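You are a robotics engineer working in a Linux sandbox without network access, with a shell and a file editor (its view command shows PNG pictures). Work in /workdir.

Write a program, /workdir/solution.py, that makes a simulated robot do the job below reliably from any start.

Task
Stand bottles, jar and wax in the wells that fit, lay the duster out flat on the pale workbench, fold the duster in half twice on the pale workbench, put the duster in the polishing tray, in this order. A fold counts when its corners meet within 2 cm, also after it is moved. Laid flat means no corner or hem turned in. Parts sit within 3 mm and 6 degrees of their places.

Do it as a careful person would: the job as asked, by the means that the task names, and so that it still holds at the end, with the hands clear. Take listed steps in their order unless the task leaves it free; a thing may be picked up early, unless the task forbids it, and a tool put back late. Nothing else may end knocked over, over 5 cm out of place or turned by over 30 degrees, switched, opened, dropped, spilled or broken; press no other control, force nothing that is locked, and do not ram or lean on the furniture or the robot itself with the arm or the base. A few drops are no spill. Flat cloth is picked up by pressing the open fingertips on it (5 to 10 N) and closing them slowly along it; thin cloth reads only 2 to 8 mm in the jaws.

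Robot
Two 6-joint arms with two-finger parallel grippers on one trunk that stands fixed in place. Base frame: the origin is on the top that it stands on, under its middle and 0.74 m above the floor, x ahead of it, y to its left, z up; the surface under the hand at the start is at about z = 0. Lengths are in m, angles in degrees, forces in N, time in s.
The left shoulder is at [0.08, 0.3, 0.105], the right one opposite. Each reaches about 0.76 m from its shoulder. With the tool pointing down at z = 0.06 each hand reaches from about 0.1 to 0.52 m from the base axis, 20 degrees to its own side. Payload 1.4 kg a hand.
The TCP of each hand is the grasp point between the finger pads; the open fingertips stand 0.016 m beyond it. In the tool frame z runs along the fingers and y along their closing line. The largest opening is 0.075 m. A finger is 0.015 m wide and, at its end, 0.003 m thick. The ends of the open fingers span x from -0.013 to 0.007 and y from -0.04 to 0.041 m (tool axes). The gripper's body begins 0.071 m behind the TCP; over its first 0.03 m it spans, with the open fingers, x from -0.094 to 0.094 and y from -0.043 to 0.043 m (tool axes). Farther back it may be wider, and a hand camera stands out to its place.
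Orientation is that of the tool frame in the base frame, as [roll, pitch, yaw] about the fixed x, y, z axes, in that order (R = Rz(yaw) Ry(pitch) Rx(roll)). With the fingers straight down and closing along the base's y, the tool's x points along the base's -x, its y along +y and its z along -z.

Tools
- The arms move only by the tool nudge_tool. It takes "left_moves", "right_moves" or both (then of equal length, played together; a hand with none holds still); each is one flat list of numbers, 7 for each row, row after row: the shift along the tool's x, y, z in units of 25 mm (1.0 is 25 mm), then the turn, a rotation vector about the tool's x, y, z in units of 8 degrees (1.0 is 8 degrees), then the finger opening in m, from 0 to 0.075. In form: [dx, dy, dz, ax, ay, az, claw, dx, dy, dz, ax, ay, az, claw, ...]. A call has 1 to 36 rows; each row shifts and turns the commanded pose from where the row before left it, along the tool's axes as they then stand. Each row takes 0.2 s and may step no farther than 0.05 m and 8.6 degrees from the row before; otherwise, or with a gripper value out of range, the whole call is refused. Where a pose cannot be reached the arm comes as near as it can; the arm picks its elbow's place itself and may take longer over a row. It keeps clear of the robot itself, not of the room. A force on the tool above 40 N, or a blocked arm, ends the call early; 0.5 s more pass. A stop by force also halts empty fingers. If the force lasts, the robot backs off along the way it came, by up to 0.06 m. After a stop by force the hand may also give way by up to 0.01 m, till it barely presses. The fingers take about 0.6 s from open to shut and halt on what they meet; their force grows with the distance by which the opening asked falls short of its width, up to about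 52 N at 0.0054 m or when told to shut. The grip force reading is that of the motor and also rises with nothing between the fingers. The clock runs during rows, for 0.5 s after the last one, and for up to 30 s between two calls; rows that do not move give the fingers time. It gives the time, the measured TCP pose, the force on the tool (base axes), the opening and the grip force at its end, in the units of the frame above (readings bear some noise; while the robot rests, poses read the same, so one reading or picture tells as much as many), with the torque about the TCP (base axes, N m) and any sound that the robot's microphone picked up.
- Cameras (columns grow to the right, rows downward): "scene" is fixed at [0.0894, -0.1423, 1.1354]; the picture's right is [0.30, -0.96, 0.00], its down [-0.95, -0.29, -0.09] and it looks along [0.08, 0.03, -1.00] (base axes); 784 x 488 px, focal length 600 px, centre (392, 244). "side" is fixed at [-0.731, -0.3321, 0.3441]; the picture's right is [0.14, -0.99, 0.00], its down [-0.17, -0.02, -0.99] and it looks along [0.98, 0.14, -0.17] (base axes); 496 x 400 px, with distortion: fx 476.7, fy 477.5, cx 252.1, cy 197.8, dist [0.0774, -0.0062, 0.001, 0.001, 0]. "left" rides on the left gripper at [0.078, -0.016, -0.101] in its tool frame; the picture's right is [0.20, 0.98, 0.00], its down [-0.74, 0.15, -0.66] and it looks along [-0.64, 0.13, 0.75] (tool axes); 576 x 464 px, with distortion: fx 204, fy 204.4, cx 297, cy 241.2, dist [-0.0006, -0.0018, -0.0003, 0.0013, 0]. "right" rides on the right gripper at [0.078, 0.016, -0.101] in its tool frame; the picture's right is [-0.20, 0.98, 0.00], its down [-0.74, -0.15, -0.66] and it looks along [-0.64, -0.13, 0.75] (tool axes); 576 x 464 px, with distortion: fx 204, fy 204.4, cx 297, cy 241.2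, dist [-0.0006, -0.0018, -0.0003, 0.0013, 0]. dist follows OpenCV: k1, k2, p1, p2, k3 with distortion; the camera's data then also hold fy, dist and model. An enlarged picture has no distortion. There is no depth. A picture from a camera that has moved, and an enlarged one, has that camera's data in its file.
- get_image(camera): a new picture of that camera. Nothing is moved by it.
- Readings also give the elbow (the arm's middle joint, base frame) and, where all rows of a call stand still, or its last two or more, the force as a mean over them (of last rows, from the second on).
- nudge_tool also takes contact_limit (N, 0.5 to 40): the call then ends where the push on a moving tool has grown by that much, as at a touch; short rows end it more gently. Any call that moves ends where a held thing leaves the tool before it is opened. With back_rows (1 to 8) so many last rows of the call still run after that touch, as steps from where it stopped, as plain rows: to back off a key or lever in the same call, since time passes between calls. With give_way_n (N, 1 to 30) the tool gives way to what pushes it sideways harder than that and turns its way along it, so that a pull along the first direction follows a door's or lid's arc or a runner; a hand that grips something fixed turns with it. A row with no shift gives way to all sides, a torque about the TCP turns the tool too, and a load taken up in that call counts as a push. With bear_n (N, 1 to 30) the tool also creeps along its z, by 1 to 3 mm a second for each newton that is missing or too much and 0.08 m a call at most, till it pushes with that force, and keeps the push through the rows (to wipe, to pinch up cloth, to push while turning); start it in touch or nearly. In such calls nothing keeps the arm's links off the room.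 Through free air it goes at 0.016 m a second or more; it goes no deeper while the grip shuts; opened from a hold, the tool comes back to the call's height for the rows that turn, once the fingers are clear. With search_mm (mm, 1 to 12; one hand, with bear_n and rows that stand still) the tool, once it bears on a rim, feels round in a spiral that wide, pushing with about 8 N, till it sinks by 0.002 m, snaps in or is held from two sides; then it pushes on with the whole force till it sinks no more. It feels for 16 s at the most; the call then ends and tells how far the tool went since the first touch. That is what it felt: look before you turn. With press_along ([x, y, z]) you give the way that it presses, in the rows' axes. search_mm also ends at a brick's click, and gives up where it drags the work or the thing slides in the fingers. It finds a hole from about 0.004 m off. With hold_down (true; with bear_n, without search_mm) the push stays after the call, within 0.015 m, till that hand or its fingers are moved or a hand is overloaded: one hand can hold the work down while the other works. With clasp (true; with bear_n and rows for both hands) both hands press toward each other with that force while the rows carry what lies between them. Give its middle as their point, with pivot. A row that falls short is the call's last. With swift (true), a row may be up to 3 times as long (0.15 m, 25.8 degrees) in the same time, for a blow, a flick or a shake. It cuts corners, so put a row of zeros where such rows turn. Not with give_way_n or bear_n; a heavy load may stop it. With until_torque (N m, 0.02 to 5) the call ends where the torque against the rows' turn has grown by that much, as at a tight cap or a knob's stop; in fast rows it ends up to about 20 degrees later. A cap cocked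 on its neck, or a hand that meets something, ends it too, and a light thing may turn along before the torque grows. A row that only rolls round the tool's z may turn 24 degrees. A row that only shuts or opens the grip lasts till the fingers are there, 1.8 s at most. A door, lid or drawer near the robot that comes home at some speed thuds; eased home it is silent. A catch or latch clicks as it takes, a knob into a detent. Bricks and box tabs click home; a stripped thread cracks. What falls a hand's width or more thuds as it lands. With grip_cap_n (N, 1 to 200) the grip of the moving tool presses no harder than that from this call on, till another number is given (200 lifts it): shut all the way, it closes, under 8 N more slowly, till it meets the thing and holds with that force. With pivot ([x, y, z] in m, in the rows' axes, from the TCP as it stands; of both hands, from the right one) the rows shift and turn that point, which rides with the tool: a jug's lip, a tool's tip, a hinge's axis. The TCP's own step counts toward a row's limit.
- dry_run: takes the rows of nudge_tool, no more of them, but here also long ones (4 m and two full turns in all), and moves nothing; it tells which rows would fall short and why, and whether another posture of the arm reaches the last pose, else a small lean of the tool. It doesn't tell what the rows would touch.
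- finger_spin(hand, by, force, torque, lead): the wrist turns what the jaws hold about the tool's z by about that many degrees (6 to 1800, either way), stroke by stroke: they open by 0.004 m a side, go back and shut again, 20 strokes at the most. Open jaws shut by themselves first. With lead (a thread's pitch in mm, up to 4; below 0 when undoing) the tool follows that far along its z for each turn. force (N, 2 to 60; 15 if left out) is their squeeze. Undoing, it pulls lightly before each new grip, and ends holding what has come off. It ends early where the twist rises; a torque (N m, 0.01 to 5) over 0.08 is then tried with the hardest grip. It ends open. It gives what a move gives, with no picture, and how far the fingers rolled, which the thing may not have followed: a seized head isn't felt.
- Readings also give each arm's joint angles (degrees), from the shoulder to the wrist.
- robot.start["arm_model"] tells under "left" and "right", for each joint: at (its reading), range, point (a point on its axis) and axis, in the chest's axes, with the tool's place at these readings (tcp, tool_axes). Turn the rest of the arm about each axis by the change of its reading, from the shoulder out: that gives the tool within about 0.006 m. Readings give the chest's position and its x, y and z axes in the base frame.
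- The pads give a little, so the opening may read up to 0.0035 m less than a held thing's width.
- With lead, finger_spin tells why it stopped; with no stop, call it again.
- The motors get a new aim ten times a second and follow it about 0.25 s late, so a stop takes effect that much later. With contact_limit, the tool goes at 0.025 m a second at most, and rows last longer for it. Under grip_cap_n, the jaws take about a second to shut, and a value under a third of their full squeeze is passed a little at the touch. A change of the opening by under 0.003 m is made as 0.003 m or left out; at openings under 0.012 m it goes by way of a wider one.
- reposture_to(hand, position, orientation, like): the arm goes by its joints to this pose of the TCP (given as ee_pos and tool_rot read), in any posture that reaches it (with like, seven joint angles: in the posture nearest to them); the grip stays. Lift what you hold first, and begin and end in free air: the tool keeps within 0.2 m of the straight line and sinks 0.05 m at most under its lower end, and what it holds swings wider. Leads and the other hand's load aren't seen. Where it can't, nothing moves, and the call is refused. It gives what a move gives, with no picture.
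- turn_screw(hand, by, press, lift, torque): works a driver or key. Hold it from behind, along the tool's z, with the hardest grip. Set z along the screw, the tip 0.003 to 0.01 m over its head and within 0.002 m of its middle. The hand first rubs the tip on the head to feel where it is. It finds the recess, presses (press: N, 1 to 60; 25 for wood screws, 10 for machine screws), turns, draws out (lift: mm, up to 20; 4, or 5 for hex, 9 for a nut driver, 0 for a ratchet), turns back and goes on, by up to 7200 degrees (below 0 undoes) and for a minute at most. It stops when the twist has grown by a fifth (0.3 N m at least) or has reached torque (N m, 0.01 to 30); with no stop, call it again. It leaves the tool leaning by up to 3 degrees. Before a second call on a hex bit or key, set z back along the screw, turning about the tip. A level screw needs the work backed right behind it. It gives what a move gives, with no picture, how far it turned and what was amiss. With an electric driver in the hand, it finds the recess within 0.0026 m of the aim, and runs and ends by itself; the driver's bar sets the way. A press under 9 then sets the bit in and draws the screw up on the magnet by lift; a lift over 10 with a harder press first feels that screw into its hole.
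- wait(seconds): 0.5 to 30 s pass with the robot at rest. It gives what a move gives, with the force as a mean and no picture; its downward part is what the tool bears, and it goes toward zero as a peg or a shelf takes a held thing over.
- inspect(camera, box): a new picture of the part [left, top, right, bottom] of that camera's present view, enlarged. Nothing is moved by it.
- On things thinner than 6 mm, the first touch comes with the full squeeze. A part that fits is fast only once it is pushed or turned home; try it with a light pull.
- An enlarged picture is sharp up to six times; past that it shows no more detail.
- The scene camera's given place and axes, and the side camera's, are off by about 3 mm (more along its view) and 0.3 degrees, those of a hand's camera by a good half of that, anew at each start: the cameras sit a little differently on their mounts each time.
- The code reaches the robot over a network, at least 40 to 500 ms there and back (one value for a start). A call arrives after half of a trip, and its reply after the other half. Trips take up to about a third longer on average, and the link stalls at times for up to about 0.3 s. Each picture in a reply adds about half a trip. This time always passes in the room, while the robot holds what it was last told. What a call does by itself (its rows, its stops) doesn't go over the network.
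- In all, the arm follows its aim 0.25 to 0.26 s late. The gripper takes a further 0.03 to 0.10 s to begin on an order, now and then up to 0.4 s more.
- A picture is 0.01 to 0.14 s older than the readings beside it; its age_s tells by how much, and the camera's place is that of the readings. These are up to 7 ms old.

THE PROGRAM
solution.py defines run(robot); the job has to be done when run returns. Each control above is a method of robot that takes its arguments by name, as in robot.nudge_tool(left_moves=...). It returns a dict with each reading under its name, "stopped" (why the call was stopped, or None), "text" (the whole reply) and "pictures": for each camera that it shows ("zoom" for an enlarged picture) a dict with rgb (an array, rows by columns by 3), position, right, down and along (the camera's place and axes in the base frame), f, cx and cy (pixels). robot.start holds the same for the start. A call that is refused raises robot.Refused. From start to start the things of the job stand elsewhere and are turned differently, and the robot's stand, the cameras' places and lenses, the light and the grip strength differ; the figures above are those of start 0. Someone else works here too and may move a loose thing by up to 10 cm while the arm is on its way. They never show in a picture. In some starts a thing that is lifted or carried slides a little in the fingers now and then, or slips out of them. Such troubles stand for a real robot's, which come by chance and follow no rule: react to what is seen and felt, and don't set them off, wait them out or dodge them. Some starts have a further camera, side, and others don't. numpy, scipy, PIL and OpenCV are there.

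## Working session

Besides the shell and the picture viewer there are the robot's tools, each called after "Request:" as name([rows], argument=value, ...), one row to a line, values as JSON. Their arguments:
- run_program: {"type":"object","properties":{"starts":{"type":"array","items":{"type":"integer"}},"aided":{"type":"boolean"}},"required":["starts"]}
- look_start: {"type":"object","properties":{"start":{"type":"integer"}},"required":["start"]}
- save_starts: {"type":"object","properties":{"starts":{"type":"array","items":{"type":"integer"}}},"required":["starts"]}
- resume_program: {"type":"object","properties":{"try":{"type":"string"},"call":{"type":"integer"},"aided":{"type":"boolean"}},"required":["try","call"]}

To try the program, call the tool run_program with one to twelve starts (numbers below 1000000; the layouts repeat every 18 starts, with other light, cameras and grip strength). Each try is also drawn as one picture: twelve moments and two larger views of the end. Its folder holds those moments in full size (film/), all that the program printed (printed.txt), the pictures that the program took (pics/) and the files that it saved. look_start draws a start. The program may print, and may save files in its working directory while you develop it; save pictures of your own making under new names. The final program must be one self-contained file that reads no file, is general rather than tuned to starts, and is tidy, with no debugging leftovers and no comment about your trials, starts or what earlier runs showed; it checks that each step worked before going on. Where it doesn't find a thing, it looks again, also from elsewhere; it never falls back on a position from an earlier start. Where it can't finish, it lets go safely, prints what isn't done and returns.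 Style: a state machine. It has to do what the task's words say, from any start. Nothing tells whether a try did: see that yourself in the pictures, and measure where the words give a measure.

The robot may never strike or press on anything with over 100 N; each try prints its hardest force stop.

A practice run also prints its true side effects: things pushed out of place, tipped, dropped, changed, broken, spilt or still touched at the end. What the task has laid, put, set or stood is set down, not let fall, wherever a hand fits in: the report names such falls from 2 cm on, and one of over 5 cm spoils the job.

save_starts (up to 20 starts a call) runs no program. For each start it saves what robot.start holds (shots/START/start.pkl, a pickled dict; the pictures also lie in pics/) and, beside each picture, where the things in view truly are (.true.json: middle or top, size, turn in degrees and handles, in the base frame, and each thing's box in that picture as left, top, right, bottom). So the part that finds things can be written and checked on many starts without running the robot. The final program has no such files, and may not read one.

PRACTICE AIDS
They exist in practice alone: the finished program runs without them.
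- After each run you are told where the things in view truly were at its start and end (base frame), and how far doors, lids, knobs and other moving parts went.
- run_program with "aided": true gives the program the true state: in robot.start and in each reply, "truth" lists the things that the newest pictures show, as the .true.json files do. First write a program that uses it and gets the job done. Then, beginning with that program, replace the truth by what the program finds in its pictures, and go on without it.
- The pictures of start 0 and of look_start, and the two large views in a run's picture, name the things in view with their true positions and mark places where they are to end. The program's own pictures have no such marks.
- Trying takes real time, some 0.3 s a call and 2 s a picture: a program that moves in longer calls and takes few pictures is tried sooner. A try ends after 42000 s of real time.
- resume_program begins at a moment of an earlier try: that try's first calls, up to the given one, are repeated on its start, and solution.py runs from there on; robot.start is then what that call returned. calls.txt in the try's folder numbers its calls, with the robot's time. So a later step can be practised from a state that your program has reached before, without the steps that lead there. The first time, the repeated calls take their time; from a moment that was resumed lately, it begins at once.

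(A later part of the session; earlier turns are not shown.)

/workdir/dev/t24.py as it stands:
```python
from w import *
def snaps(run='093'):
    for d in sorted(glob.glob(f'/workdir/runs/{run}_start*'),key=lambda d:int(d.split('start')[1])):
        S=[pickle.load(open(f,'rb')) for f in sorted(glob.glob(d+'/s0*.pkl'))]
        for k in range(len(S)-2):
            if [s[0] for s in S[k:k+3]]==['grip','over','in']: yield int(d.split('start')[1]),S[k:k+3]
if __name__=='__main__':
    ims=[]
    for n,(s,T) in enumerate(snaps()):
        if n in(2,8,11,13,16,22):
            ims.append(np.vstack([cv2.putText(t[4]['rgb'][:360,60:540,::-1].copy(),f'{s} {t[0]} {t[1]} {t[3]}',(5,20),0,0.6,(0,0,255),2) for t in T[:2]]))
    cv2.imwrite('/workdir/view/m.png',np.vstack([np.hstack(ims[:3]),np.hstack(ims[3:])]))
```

```bash
cd /workdir; cat > dev/t26.py <<'EOF'
from t24 import *
print([(s,A[1][:3],int(1000*((B[7][A[1]]['centre'][2]-B[5][0][2])-(A[7][A[1]]['centre'][2]-A[5][0][2]))),int(1000*(B[7][A[1]]['foot_top_z'][0]))) for s,(A,B,C) in snaps()])
EOF
dev/py dev/t26.py; grep -B4 -A6 "^179" runs/085_start0/log.txt | cut -c1-170; grep -l "held thing left" runs/*/log.txt runs/*/printed.txt | tr '\n' ' '; python3 - <<'EOF'
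import cv2,numpy as np,glob
f=sorted(glob.glob('/workdir/runs/093_start1/v01[4-9]*right.png'))[:1]+sorted(glob.glob('/workdir/runs/093_start4/v0*left.png'))[9:13]
print(f); cv2.imwrite('/workdir/view/m.png',np.hstack([cv2.imread(x)[:360,80:500] for x in f]))
EOF
```

```text
[(0, 'she', -1, 27), (0, 'pum', -2, 27), (0, 'wax', -1, 25), (0, 'oil', -1, 25), (1, 'she', 1, 29), (1, 'pum', 3, 32), (1, 'wax', 0, 27), (2, 'she', 0, 27), (2, 'pum', 0, 26), (2, 'wax', -1, 28), (2, 'oil', 0, 30), (4, 'she', 1, 27), (4, 'pum', -16, -3), (5, 'she', 0, 29), (5, 'pum', 4, 29), (5, 'wax', 1, 29), (5, 'oil', 4, 31), (6, 'she', 0, 26), (6, 'pum', 1, 31), (6, 'wax', 0, 27), (6, 'oil', 1, 30), (7, 'she', -12, 12), (7, 'she', 0, 26), (7, 'pum', -1, 26), (7, 'wax', 0, 26), (8, 'she', -1, 25), (8, 'pum', -1, 26), (8, 'wax', -1, 27), (8, 'oil', 0, 26), (10, 'she', -1, 24), (10, 'pum', -2, 26), (10, 'wax', 0, 27), (10, 'oil', -1, 26), (12, 'she', -5, 23), (12, 'pum', -2, 25), (12, 'wax', 0, 27), (12, 'oil', 1, 28), (13, 'she', 0, 29), (13, 'pum', 0, 26), (13, 'wax', 0, 26), (13, 'oil', 0, 26), (17, 'she', 0, 26), (17, 'pum', 1, 28), (17, 'wax', 1, 27), (17, 'oil', 2, 28)]
160   insert True [-1,1,1] 0.0238
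162 == stand_containers t=343 wall 416 cpu 18
164 wells ['[0,0]', '[0,1]', '[0,-1]', '[0,0]'] [206,-50] 90
164 == park_tray t=345 wall 419 cpu 19
179    ! stopped in row 3 (left hand): the held thing left the tool; the commanded pose is now the measured one
195 slid [283,294] 91 front 0.713
195 == fetch_duster t=402 wall 495 cpu 22
198 see [[243,-427,1],[340,-489,1],[264,-643,1],[310,-592,65]] 0.23 top 0.065 share 0.15 [406,85,178,225] stray 152 whole 1 [115, 217, 189, 171, 124, 93]
198 toss
198 take [('r', '[267,-587]', -54, 0, 'c3:43')]
205   widths [0.0078]
runs/084_start0/log.txt runs/084_start5/log.txt runs/085_start0/log.txt runs/013_start9/printed.txt runs/026_start0/printed.txt runs/028_start9/printed.txt runs/030_start9/printed.txt runs/031_start9/printed.txt runs/039_start9/printed.txt runs/040_start9/printed.txt runs/067_start9/printed.txt runs/069_start9/printed.txt runs/070_start9/printed.txt runs/075_start9/printed.txt runs/076_start9/printed.txt runs/077_start9/printed.txt runs/078_start9/printed.txt runs/082_start9/printed.txt ['/workdir/runs/093_start1/v0147_right.png', '/workdir/runs/093_start4/v0096_left.png', '/workdir/runs/093_start4/v0101_left.png', '/workdir/runs/093_start4/v0107_left.png', '/workdir/runs/093_start4/v0116_left.png']
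```

View /workdir/view/m.png

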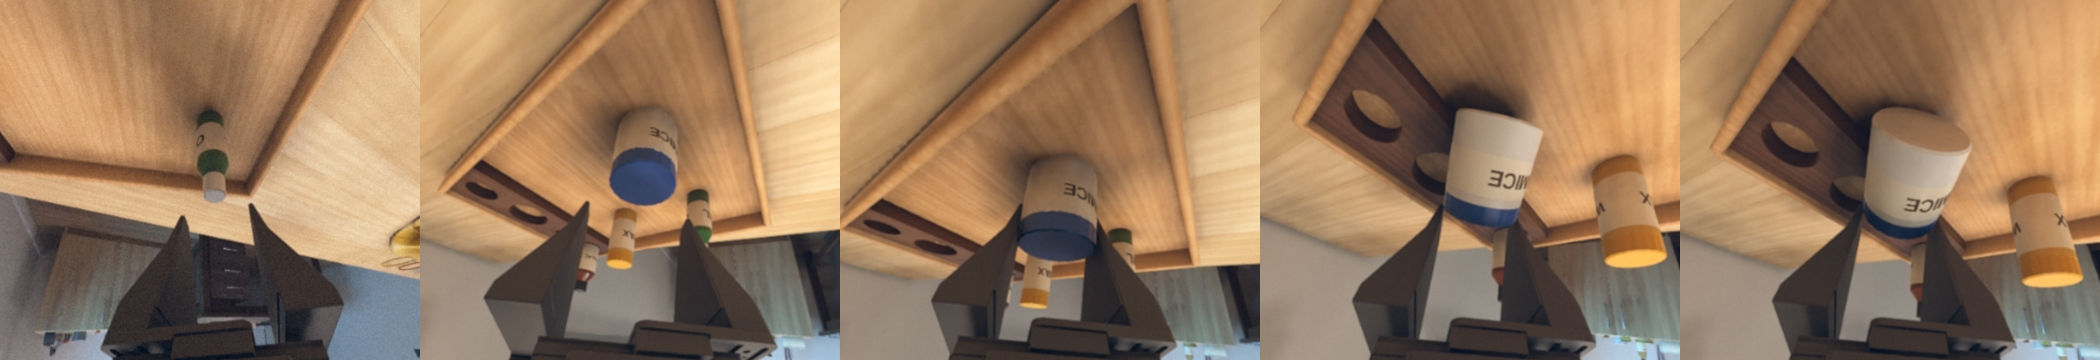

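```bash
cd /workdir; wc -l parts/*.py; cat parts/10_base.py parts/20_arm.py
```

```text
   162 parts/10_base.py
   275 parts/20_arm.py
   322 parts/30_tray.py
   238 parts/40_room.py
   123 parts/50_slide.py
   153 parts/55_wells.py
   191 parts/60_cloth.py
   187 parts/70_hands.py
   174 parts/80_spread.py
   210 parts/85_fold.py
   154 parts/90_job.py
  2189 total
"""Stand four containers in their wells, spread and fold a duster, and put it in the tray."""
import contextlib
import functools
import itertools

import cv2
import numpy as np
from scipy import ndimage
from scipy.optimize import least_squares

# ------------------------------------------------------------------ geometry

UP = np.array([0.0, 0.0, 1.0])


class Setback(Exception):
    """A step did not work out; the state machine decides what follows."""


def vec(*parts):
    return np.hstack(parts).astype(float)


def unit(v):
    v = np.asarray(v, float)
    return v / (np.linalg.norm(v) + 1e-12)


def dist(a, b):
    return float(np.linalg.norm(np.asarray(a, float) - b))


def wrap(angle, period=360.0):
    return (angle + period / 2) % period - period / 2


def heading(v):
    return float(np.degrees(np.arctan2(v[1], v[0])))


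def toward(angle):
    return np.array([np.cos(np.radians(angle)), np.sin(np.radians(angle))])


def rot_x(angle):
    c, s = np.cos(np.radians(angle)), np.sin(np.radians(angle))
    return np.array([[1, 0, 0], [0, c, -s], [0, s, c]])


def rot_y(angle):
    c, s = np.cos(np.radians(angle)), np.sin(np.radians(angle))
    return np.array([[c, 0, s], [0, 1, 0], [-s, 0, c]])


def rot_z(angle):
    c, s = np.cos(np.radians(angle)), np.sin(np.radians(angle))
    return np.array([[c, -s, 0], [s, c, 0], [0, 0, 1]])


def rot(vector):
    """Rotation matrix of a rotation vector in degrees."""
    return cv2.Rodrigues(np.radians(np.asarray(vector, float)))[0]


def rotvec(R):
    """Rotation vector of a rotation matrix, in degrees."""
    axis = np.array([R[2, 1] - R[1, 2], R[0, 2] - R[2, 0], R[1, 0] - R[0, 1]]) / 2
    sine = np.linalg.norm(axis)
    return axis * np.degrees(np.arctan2(sine, (np.trace(R) - 1) / 2)) / max(sine, 1e-12)


def upright(yaw):
    """Tool pointing straight down, its camera looking along the heading yaw."""
    return rot_z(yaw) @ np.diag([-1.0, 1.0, -1.0])


def leaning(yaw, lean, lean_heading):
    """As upright, with the fingertips swung out by lean toward lean_heading."""
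    return rot_z(lean_heading) @ rot_y(-lean) @ upright(yaw - lean_heading)


def attitude(yaw, lean):
    """Tool axes for a yaw and a lean about the closing line, which keeps the two fingertips level."""
    return leaning(yaw, lean, yaw)


def patch(low, high, count=7):
    """Points spread over a rectangle of the bench."""
    return np.array([vec(x, y, 0) for x in np.linspace(low[0], high[0], count) for y in np.linspace(low[1], high[1], count)])


# ------------------------------------------------------------------- cameras

def project(cam, points):
    d = np.asarray(points, float) - cam["position"]
    z = np.maximum(d @ cam["along"], 1e-4)
    x, y = d @ cam["right"] / z, d @ cam["down"] / z
    if cam.get("dist") is not None:
        k1, k2, p1, p2, k3 = cam["dist"]
        xs, ys = np.clip(x, -2, 2), np.clip(y, -2, 2)
        r2 = xs * xs + ys * ys
        gain = 1 + r2 * (k1 + r2 * (k2 + r2 * k3))
        x, y = (x * gain + 2 * p1 * xs * ys + p2 * (r2 + 2 * xs * xs),
                y * gain + p1 * (r2 + 2 * ys * ys) + 2 * p2 * xs * ys)
    return np.stack([cam["f"] * x + cam["cx"], cam.get("fy", cam["f"]) * y + cam["cy"]], -1)


def in_picture(cam, pixels, border=0):
    rows, cols = cam["rgb"].shape[:2]
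    return ((pixels > border) & (pixels < [cols - border, rows - border])).all(-1)


def sample(image, pixels):
    """Image values at pixel places given in an array of any shape."""
    shape = pixels.shape[:-1]
    flat = (pixels.reshape(-1, 2) - 0.5).astype(np.float32)
    count = len(flat)
    flat = np.vstack([flat, np.zeros((1000 - count % 1000, 2), np.float32)]).reshape(-1, 1000, 2)
    values = cv2.remap(image, flat[..., 0], flat[..., 1], cv2.INTER_LINEAR, borderMode=cv2.BORDER_REPLICATE)
    return values.reshape(-1, *image.shape[2:])[:count].reshape(*shape, *image.shape[2:])


def carried(cam, R, shift):
    """The camera after the rigid motion x -> R x + shift."""
    return dict(cam, position=R @ cam["position"] + shift,
                right=R @ cam["right"], down=R @ cam["down"], along=R @ cam["along"])


def nudged(cam, change, pivot):
    """The camera shifted (mm) and turned (degrees) about a pivot."""
    R = rot(change[3:])
    return carried(cam, R, pivot - R @ pivot + change[:3] / 1000)


class Grid:
    """A top-down raster of part of the bench; rows run along x, columns along y."""

    def __init__(self, low, high, cell):
        self.low, self.cell = np.array(low, float), cell
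        self.shape = tuple(np.ceil((np.array(high) - low) / cell).astype(int))

    def places(self):
        return self.place(np.moveaxis(np.indices(self.shape), 0, -1))

    def place(self, index):
        return self.low + np.asarray(index) * self.cell

    def index(self, place):
        return (np.asarray(place)[..., :2] - self.low) / self.cell

    def read(self, raster, place):
        i = np.clip(np.rint(self.index(place)).astype(int), 0, np.array(self.shape) - 1)
        return raster[i[..., 0], i[..., 1]]

    def picture(self, cam, z=0.0):
        """The camera's picture laid on the plane z, and which cells it covers."""
        points = np.dstack([self.places(), np.full(self.shape, z)])
        pixels = project(cam, points)
        shrink = self.cell * cam["f"] / max(cam["position"][2], 0.1)
        rgb = cv2.GaussianBlur(cam["rgb"], (0, 0), 0.4 * shrink) if shrink > 1.5 else cam["rgb"]
        return sample(rgb, pixels), in_picture(cam, pixels, 1)


# ---------------------------------------------------------------------- arms

UPPER_ARM, FOREARM, FOREARM_BEND, WRIST = 0.264, 0.2523, 13.76, 0.0738
WRIST_TO_TCP = np.array([0.044, 0.0, 0.1667])
FINGERTIP = np.array([-0.003, 0.0, 0.016])
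JOINT_LOW = np.array([-140.0, -80.0, 26.0, -83.0, -80.0, -113.0])
JOINT_HIGH = np.array([140.0, 112.0, 168.0, 83.0, 80.0, 113.0])
OPEN = 0.075
# Spread of the errors that an arm is calibrated for: joint zeros (degrees), base shift (mm),
# base tilt (degrees), elbow sag (degrees per metre of lever), camera mount (mm, degrees).
ERROR_SPREAD = vec([0.4, 0.5, 1.0, 3, 2.5, 3], [10, 8, 3], [0.25, 0.25], [2.0], [1.7] * 3, [0.2] * 3)


def chain(axis, q):
    """TCP, tool axes and the places of shoulder, elbow, wrist and hand for joint angles q."""
    turn = rot_z(q[0])
    shoulder = axis + 0.02 * turn[:, 0]
    elbow = shoulder + UPPER_ARM * turn @ rot_y(q[1])[:, 2]
    wrist = elbow + FOREARM * turn @ rot_y(q[1] + q[2] - FOREARM_BEND)[:, 2]
    pitch = turn @ rot_y(q[1] + q[2] + q[3])
    hand = wrist + WRIST * pitch[:, 2]
    R = pitch @ rot_x(q[4]) @ rot_z(q[5])
    return hand + R @ WRIST_TO_TCP, R, (shoulder, elbow, wrist, hand)


def solve_chain(axis, p, R):
    """Joint angles for a pose; where it is too far, the elbow's angle lies beyond its limit."""
    hand = p - R @ WRIST_TO_TCP - axis
    yaw = heading(hand)
    local = rot_z(-yaw) @ R
    swing = np.degrees(np.arcsin(np.clip(-local[1, 2], -1, 1)))
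    pitch = wrap(heading([local[2, 2], local[0, 2]]) - 120) + 120
    roll = heading((rot_x(-swing) @ rot_y(-pitch) @ local)[:, 0])
    out, up = vec(np.hypot(hand[0], hand[1]) - 0.02, hand[2]) - WRIST * toward(pitch)[::-1]
    cosine = (out ** 2 + up ** 2 - UPPER_ARM ** 2 - FOREARM ** 2) / (2 * UPPER_ARM * FOREARM)
    bend = np.degrees(np.arccos(np.clip(cosine, -1, 1))) - 200 * max(cosine - 1, 0)
    shoulder = heading([up, out]) - heading(vec(UPPER_ARM, 0) + FOREARM * toward(bend))
    return vec(yaw, shoulder, bend + FOREARM_BEND, pitch - shoulder - bend - FOREARM_BEND, swing, roll)


def slack(q):
    """Degrees that the nearest joint has left to its limit."""
    return float(min((q - JOINT_LOW).min(), (JOINT_HIGH - q).min()))


class Arm:
    """One arm, commanded in true poses; its calibration turns them into motor poses."""

    def __init__(self, rig, name):
        self.rig, self.name = rig, name
        self.side = 1 if name == "left" else -1
        self.axis = np.array([0.06, 0.3 * self.side, 0.105])
        self.errors = np.zeros(len(ERROR_SPREAD))
        self.sightings = []
        self.calibrated = self.holding = self.fell_short = False
        self.attitude = 0.0, 0.0
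        self.width = min(self.reading("width"), OPEN)
        self.aim = p, R = self.motor_pose()
        self.camera = carried(rig.reply["pictures"][name], R.T, -R.T @ p)
        self.rest = None, None

    def reading(self, what):
        return self.rig.reply[f"{self.name}_{what}"]

    def motor_pose(self):
        roll, pitch, yaw = self.reading("tool_rot")
        return vec(self.reading("ee_pos")), rot_z(yaw) @ rot_y(pitch) @ rot_x(roll)

    def motor_joints(self, pose=None):
        return solve_chain(self.axis, *(pose or self.motor_pose()))

    def bearing(self, place):
        return heading(np.asarray(place)[:2] - self.axis[:2])

    def radius(self, place):
        return dist(np.asarray(place)[:2], self.axis[:2])

    @staticmethod
    def joint_errors(q, errors):
        lever = FOREARM * np.sin(np.radians(q[1] + q[2] - FOREARM_BEND)) + 0.1 * np.sin(np.radians(q[1:4].sum()))
        return errors[:6] + vec(0, 0, errors[11] * (lever - 0.25), 0, 0, 0)

    def true_pose(self, q, errors=None):
        errors = self.errors if errors is None else errors
        p, R, _ = chain(self.axis, q + self.joint_errors(q, errors))
        tilt = rot(vec(errors[9:11], 0))
        return self.axis + tilt @ (p - self.axis) + errors[6:9] / 1000, tilt @ R

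    def joints_for(self, p, R):
        untilt = rot(vec(-self.errors[9:11], 0))
        q = solve_chain(self.axis, self.axis + untilt @ (p - self.errors[6:9] / 1000 - self.axis), untilt @ R)
        return q - self.joint_errors(q, self.errors)

    def pose(self):
        return self.true_pose(self.motor_joints())

    def aimed(self):
        return self.true_pose(self.motor_joints(self.aim))

    def tip(self):
        p, R = self.pose()
        return p + R @ FINGERTIP

    def raised(self, height):
        """The aimed pose with the fingertips higher, pitched outward if the arm needs that."""
        p, R = self.aimed()
        tip, across = p + R @ FINGERTIP + height * UP, vec(toward(self.bearing(p) - 90), 0)
        poses = [(tip - axes @ FINGERTIP, axes) for axes in (rot(across * pitch) @ R for pitch in range(0, 31, 2))]
        return max(poses, key=lambda pose: min(slack(self.joints_for(*pose)), 2))

    def true_camera(self, cam, q, errors=None):
        """A picture of this hand's camera with the camera put where it truly was."""
        errors = self.errors if errors is None else errors
        p0, R0, _ = chain(self.axis, q)
        p, R = self.true_pose(q, errors)
        turn = R @ rot(errors[15:18]) @ R0.T
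        offset = R0.T @ (cam["position"] - p0) + errors[12:15] / 1000
        return carried(cam, turn, p + R @ offset - turn @ cam["position"])

    def learn(self, cam, q, seen, covariance):
        """Add a measured place of the hand camera and fit the arm's errors to all so far."""
        bare = [{k: c[k] for k in ("position", "right", "down", "along")} for c in (cam, seen)]
        weight = np.linalg.inv(np.linalg.cholesky(covariance + np.diag([0.6] * 3 + [0.04] * 3)))
        self.sightings.append((bare[0], q, bare[1], weight))
        self.errors = least_squares(self.misfit, self.errors, loss="soft_l1", f_scale=2.0,
                                    x_scale=ERROR_SPREAD).x

    def misfit(self, errors):
        parts = [errors / ERROR_SPREAD]
        for cam, q, seen, weight in self.sightings:
            model = self.true_camera(cam, q, errors)
            turn = sum(np.outer(model[k], seen[k]) for k in ("right", "down", "along"))
            parts.append(weight @ vec(1000 * (model["position"] - seen["position"]), rotvec(turn)))
        return np.concatenate(parts)

    def spheres(self, q, width):
        """Centres and radii of balls that enclose the arm; the fingers' ten come first."""
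        p, R = self.true_pose(q)
        shoulder, elbow, wrist, hand = chain(self.axis, q)[2]
        crank = elbow + 0.06 * rot_z(q[0]) @ rot_y(q[1] + q[2] - 90)[:, 2]
        finger = [(-0.003, 0.002, 0.008, 0.008), (-0.012, 0.005, -0.012, 0.014), (-0.008, 0.01, -0.036, 0.015),
                  (-0.04, 0.01, -0.035, 0.016), (-0.078, 0.01, -0.05, 0.016)]
        balls = [(x, s * (width / 2 + y), z, r) for x, y, z, r in finger for s in (-1, 1)]
        balls += [(x, y, -0.08, 0.026) for x in (-0.02, -0.07) for y in (-0.02, 0.02)]
        balls += [(0.085, -0.016 * self.side, -0.105, 0.02), (0.035, 0, -0.115, 0.015), (-0.044, 0, -0.12, 0.035)]
        balls = np.array(balls)
        motor = hand - 0.066 * rot_z(q[0]) @ rot_y(q[1:4].sum())[:, 0]
        links = [motor, hand, wrist, elbow, crank]
        links += [a + (b - a) * t for a, b in ((shoulder, elbow), (crank, wrist)) for t in (0.25, 0.5, 0.75)]
        return (np.vstack([p + balls[:, :3] @ R.T, links]),
                vec(balls[:, 3], 0.043, 0.045, 0.05, 0.055, 0.045, [0.04] * 6))

    def resting_spheres(self):
        if self.rest[0] is not self.aim:
            self.rest = self.aim, self.spheres(self.motor_joints(self.aim), OPEN)
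        return self.rest[1]

    def sweep(self, q0, q1):
        """Joint angles, one set for each row, along a straight line in joint space."""
        poses = [chain(self.axis, q0 + (q1 - q0) * k / 8)[:2] for k in range(9)]
        longest = max(max(dist(a[0], b[0]) / 0.044, np.linalg.norm(rotvec(a[1].T @ b[1])) / 8)
                      for a, b in zip(poses, poses[1:]))
        count = int(max(1, np.ceil(8 * longest)))
        return [q0 + (q1 - q0) * k / count for k in range(1, count + 1)]

    def rows(self, path, widths):
        rows, (p0, R0) = [], self.aim
        for q, self.width in zip(path, widths):
            p1, R1, _ = chain(self.axis, q)
            rows += vec(R0.T @ (p1 - p0) / 0.025, rotvec(R0.T @ R1) / 8, self.width).tolist()
            p0, R0 = p1, R1
        return rows

    def note_aim(self, path, options):
        """Keep track of the commanded pose, which a stop or a press leaves off the path's end."""
        text, (now, axes) = self.rig.reply["text"], self.motor_pose()
        p, R = chain(self.axis, path[-1])[:2]
        if "the measured one" in text:
            p, R = now, axes
        elif self.rig.reply["stopped"] or "search_mm" in options:
            p, R = now, min((chain(self.axis, q) for q in path), key=lambda pose: dist(pose[0], now))[1]
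        elif "bear_n" in options:
            p = vec(p[:2], now[2])
        self.aim, self.fell_short = (p, R), f"{self.name} hand out of reach" in text and dist(p, now) > 0.015

    def play(self, path, width=None, **options):
        return self.rig.play([self], [path], width, **options)

    def follow(self, poses, **options):
        return self.rig.follow([self], [[pose] for pose in poses], **options)

    def shift(self, by, **options):
        return self.rig.shift([self], by, **options)

    def hold(self, width=None, rows=1, **options):
        return self.rig.hold([self], width, rows, **options)

    def settle(self, p, R):
        self.rig.settle([self], [(p, R)])


def lines(arms, stations, step, turn):
    """For each arm the joint angles, row by row, along straight lines through its poses."""
    paths, last = [[] for _ in arms], [arm.aimed() for arm in arms]
    for poses in stations:
        moves = [(p1 - p0, rotvec(R0.T @ R1)) for (p0, R0), (p1, R1) in zip(last, poses)]
        count = int(np.ceil(max(max(np.linalg.norm(d) / step, np.linalg.norm(w) / turn, 1) for d, w in moves)))
        for arm, path, (p, R), (d, w) in zip(arms, paths, last, moves):
            path += [arm.joints_for(p + d * k / count, R @ rot(w * k / count)) for k in range(1, count + 1)]
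        last = poses
    return paths


class Rig:
    """The robot's calls, with the last readings kept."""

    def __init__(self, robot):
        self.robot, self.reply = robot, robot.start
        self.scene = robot.start["pictures"]["scene"]
        self.arms = [Arm(self, "left"), Arm(self, "right")]

    def other(self, arm):
        return self.arms[arm is self.arms[0]]

    def play(self, arms, paths, width=None, **options):
        """Run joint paths of equal length together; gives why they were stopped, or None."""
        if any(min(map(slack, path)) < min(slack(arm.motor_joints(arm.aim)), 0) - 2 for arm, path in zip(arms, paths)):
            raise Setback("a pose on the way is out of reach")
        widths = [np.broadcast_to(arm.width if width is None else width, len(paths[0])) for arm in arms]
        for first in range(0, len(paths[0]), 36):
            parts = [path[first:first + 36] for path in paths]
            moves = {f"{arm.name}_moves": arm.rows(part, w[first:]) for arm, part, w in zip(arms, parts, widths)}
            self.reply = self.robot.nudge_tool(**moves, **options)
            for arm, part in zip(arms, parts):
                arm.note_aim(part, options)
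            if self.reply["stopped"]:
                return self.reply["stopped"]
        return "a hand fell short of its pose" if any(arm.fell_short for arm in arms) else None

    def follow(self, arms, stations, step=0.04, turn=7.5, **options):
        return self.play(arms, lines(arms, stations, step, turn), **options)

    def shift(self, arms, by, **options):
        return self.follow(arms, [[(p + by, R) for p, R in (arm.aimed() for arm in arms)]], **options)

    def rise(self, arms, height, **options):
        return self.follow(arms, [[arm.raised(height) for arm in arms]], step=0.015, **options)

    def hold(self, arms, width=None, rows=1, **options):
        """Stand still, with a new opening if one is given."""
        return self.play(arms, [[arm.motor_joints(arm.aim)] * rows for arm in arms], width, **options)

    def settle(self, arms, poses, within=0.001):
        """Take out what the soft joints leave between the tools and their poses."""
        for _ in range(3):
            if all(dist(p, now) < within and np.linalg.norm(rotvec(axes.T @ R)) < 700 * within
                   for (p, R), (now, axes) in zip(poses, (arm.pose() for arm in arms))):
                break
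            for arm in arms:
                arm.aim = arm.motor_pose()
            if self.follow(arms, [poses]):
                break

    def picture(self, camera):
        return self.robot.get_image(camera=camera)["pictures"][camera]

    def close_up(self, camera, view, points, pad=4):
        """An enlarged picture of the part of a view that holds the points."""
        size = np.array(view["rgb"].shape[1::-1])
        pixels = project(view, points)
        low = np.clip(pixels.min(0) - pad, 0, size - 24)
        high = np.clip(pixels.max(0) + pad, low + 24, size)
        return self.robot.inspect(camera=camera, box=[int(v) for v in (*low, *high)])["pictures"]["zoom"]
```

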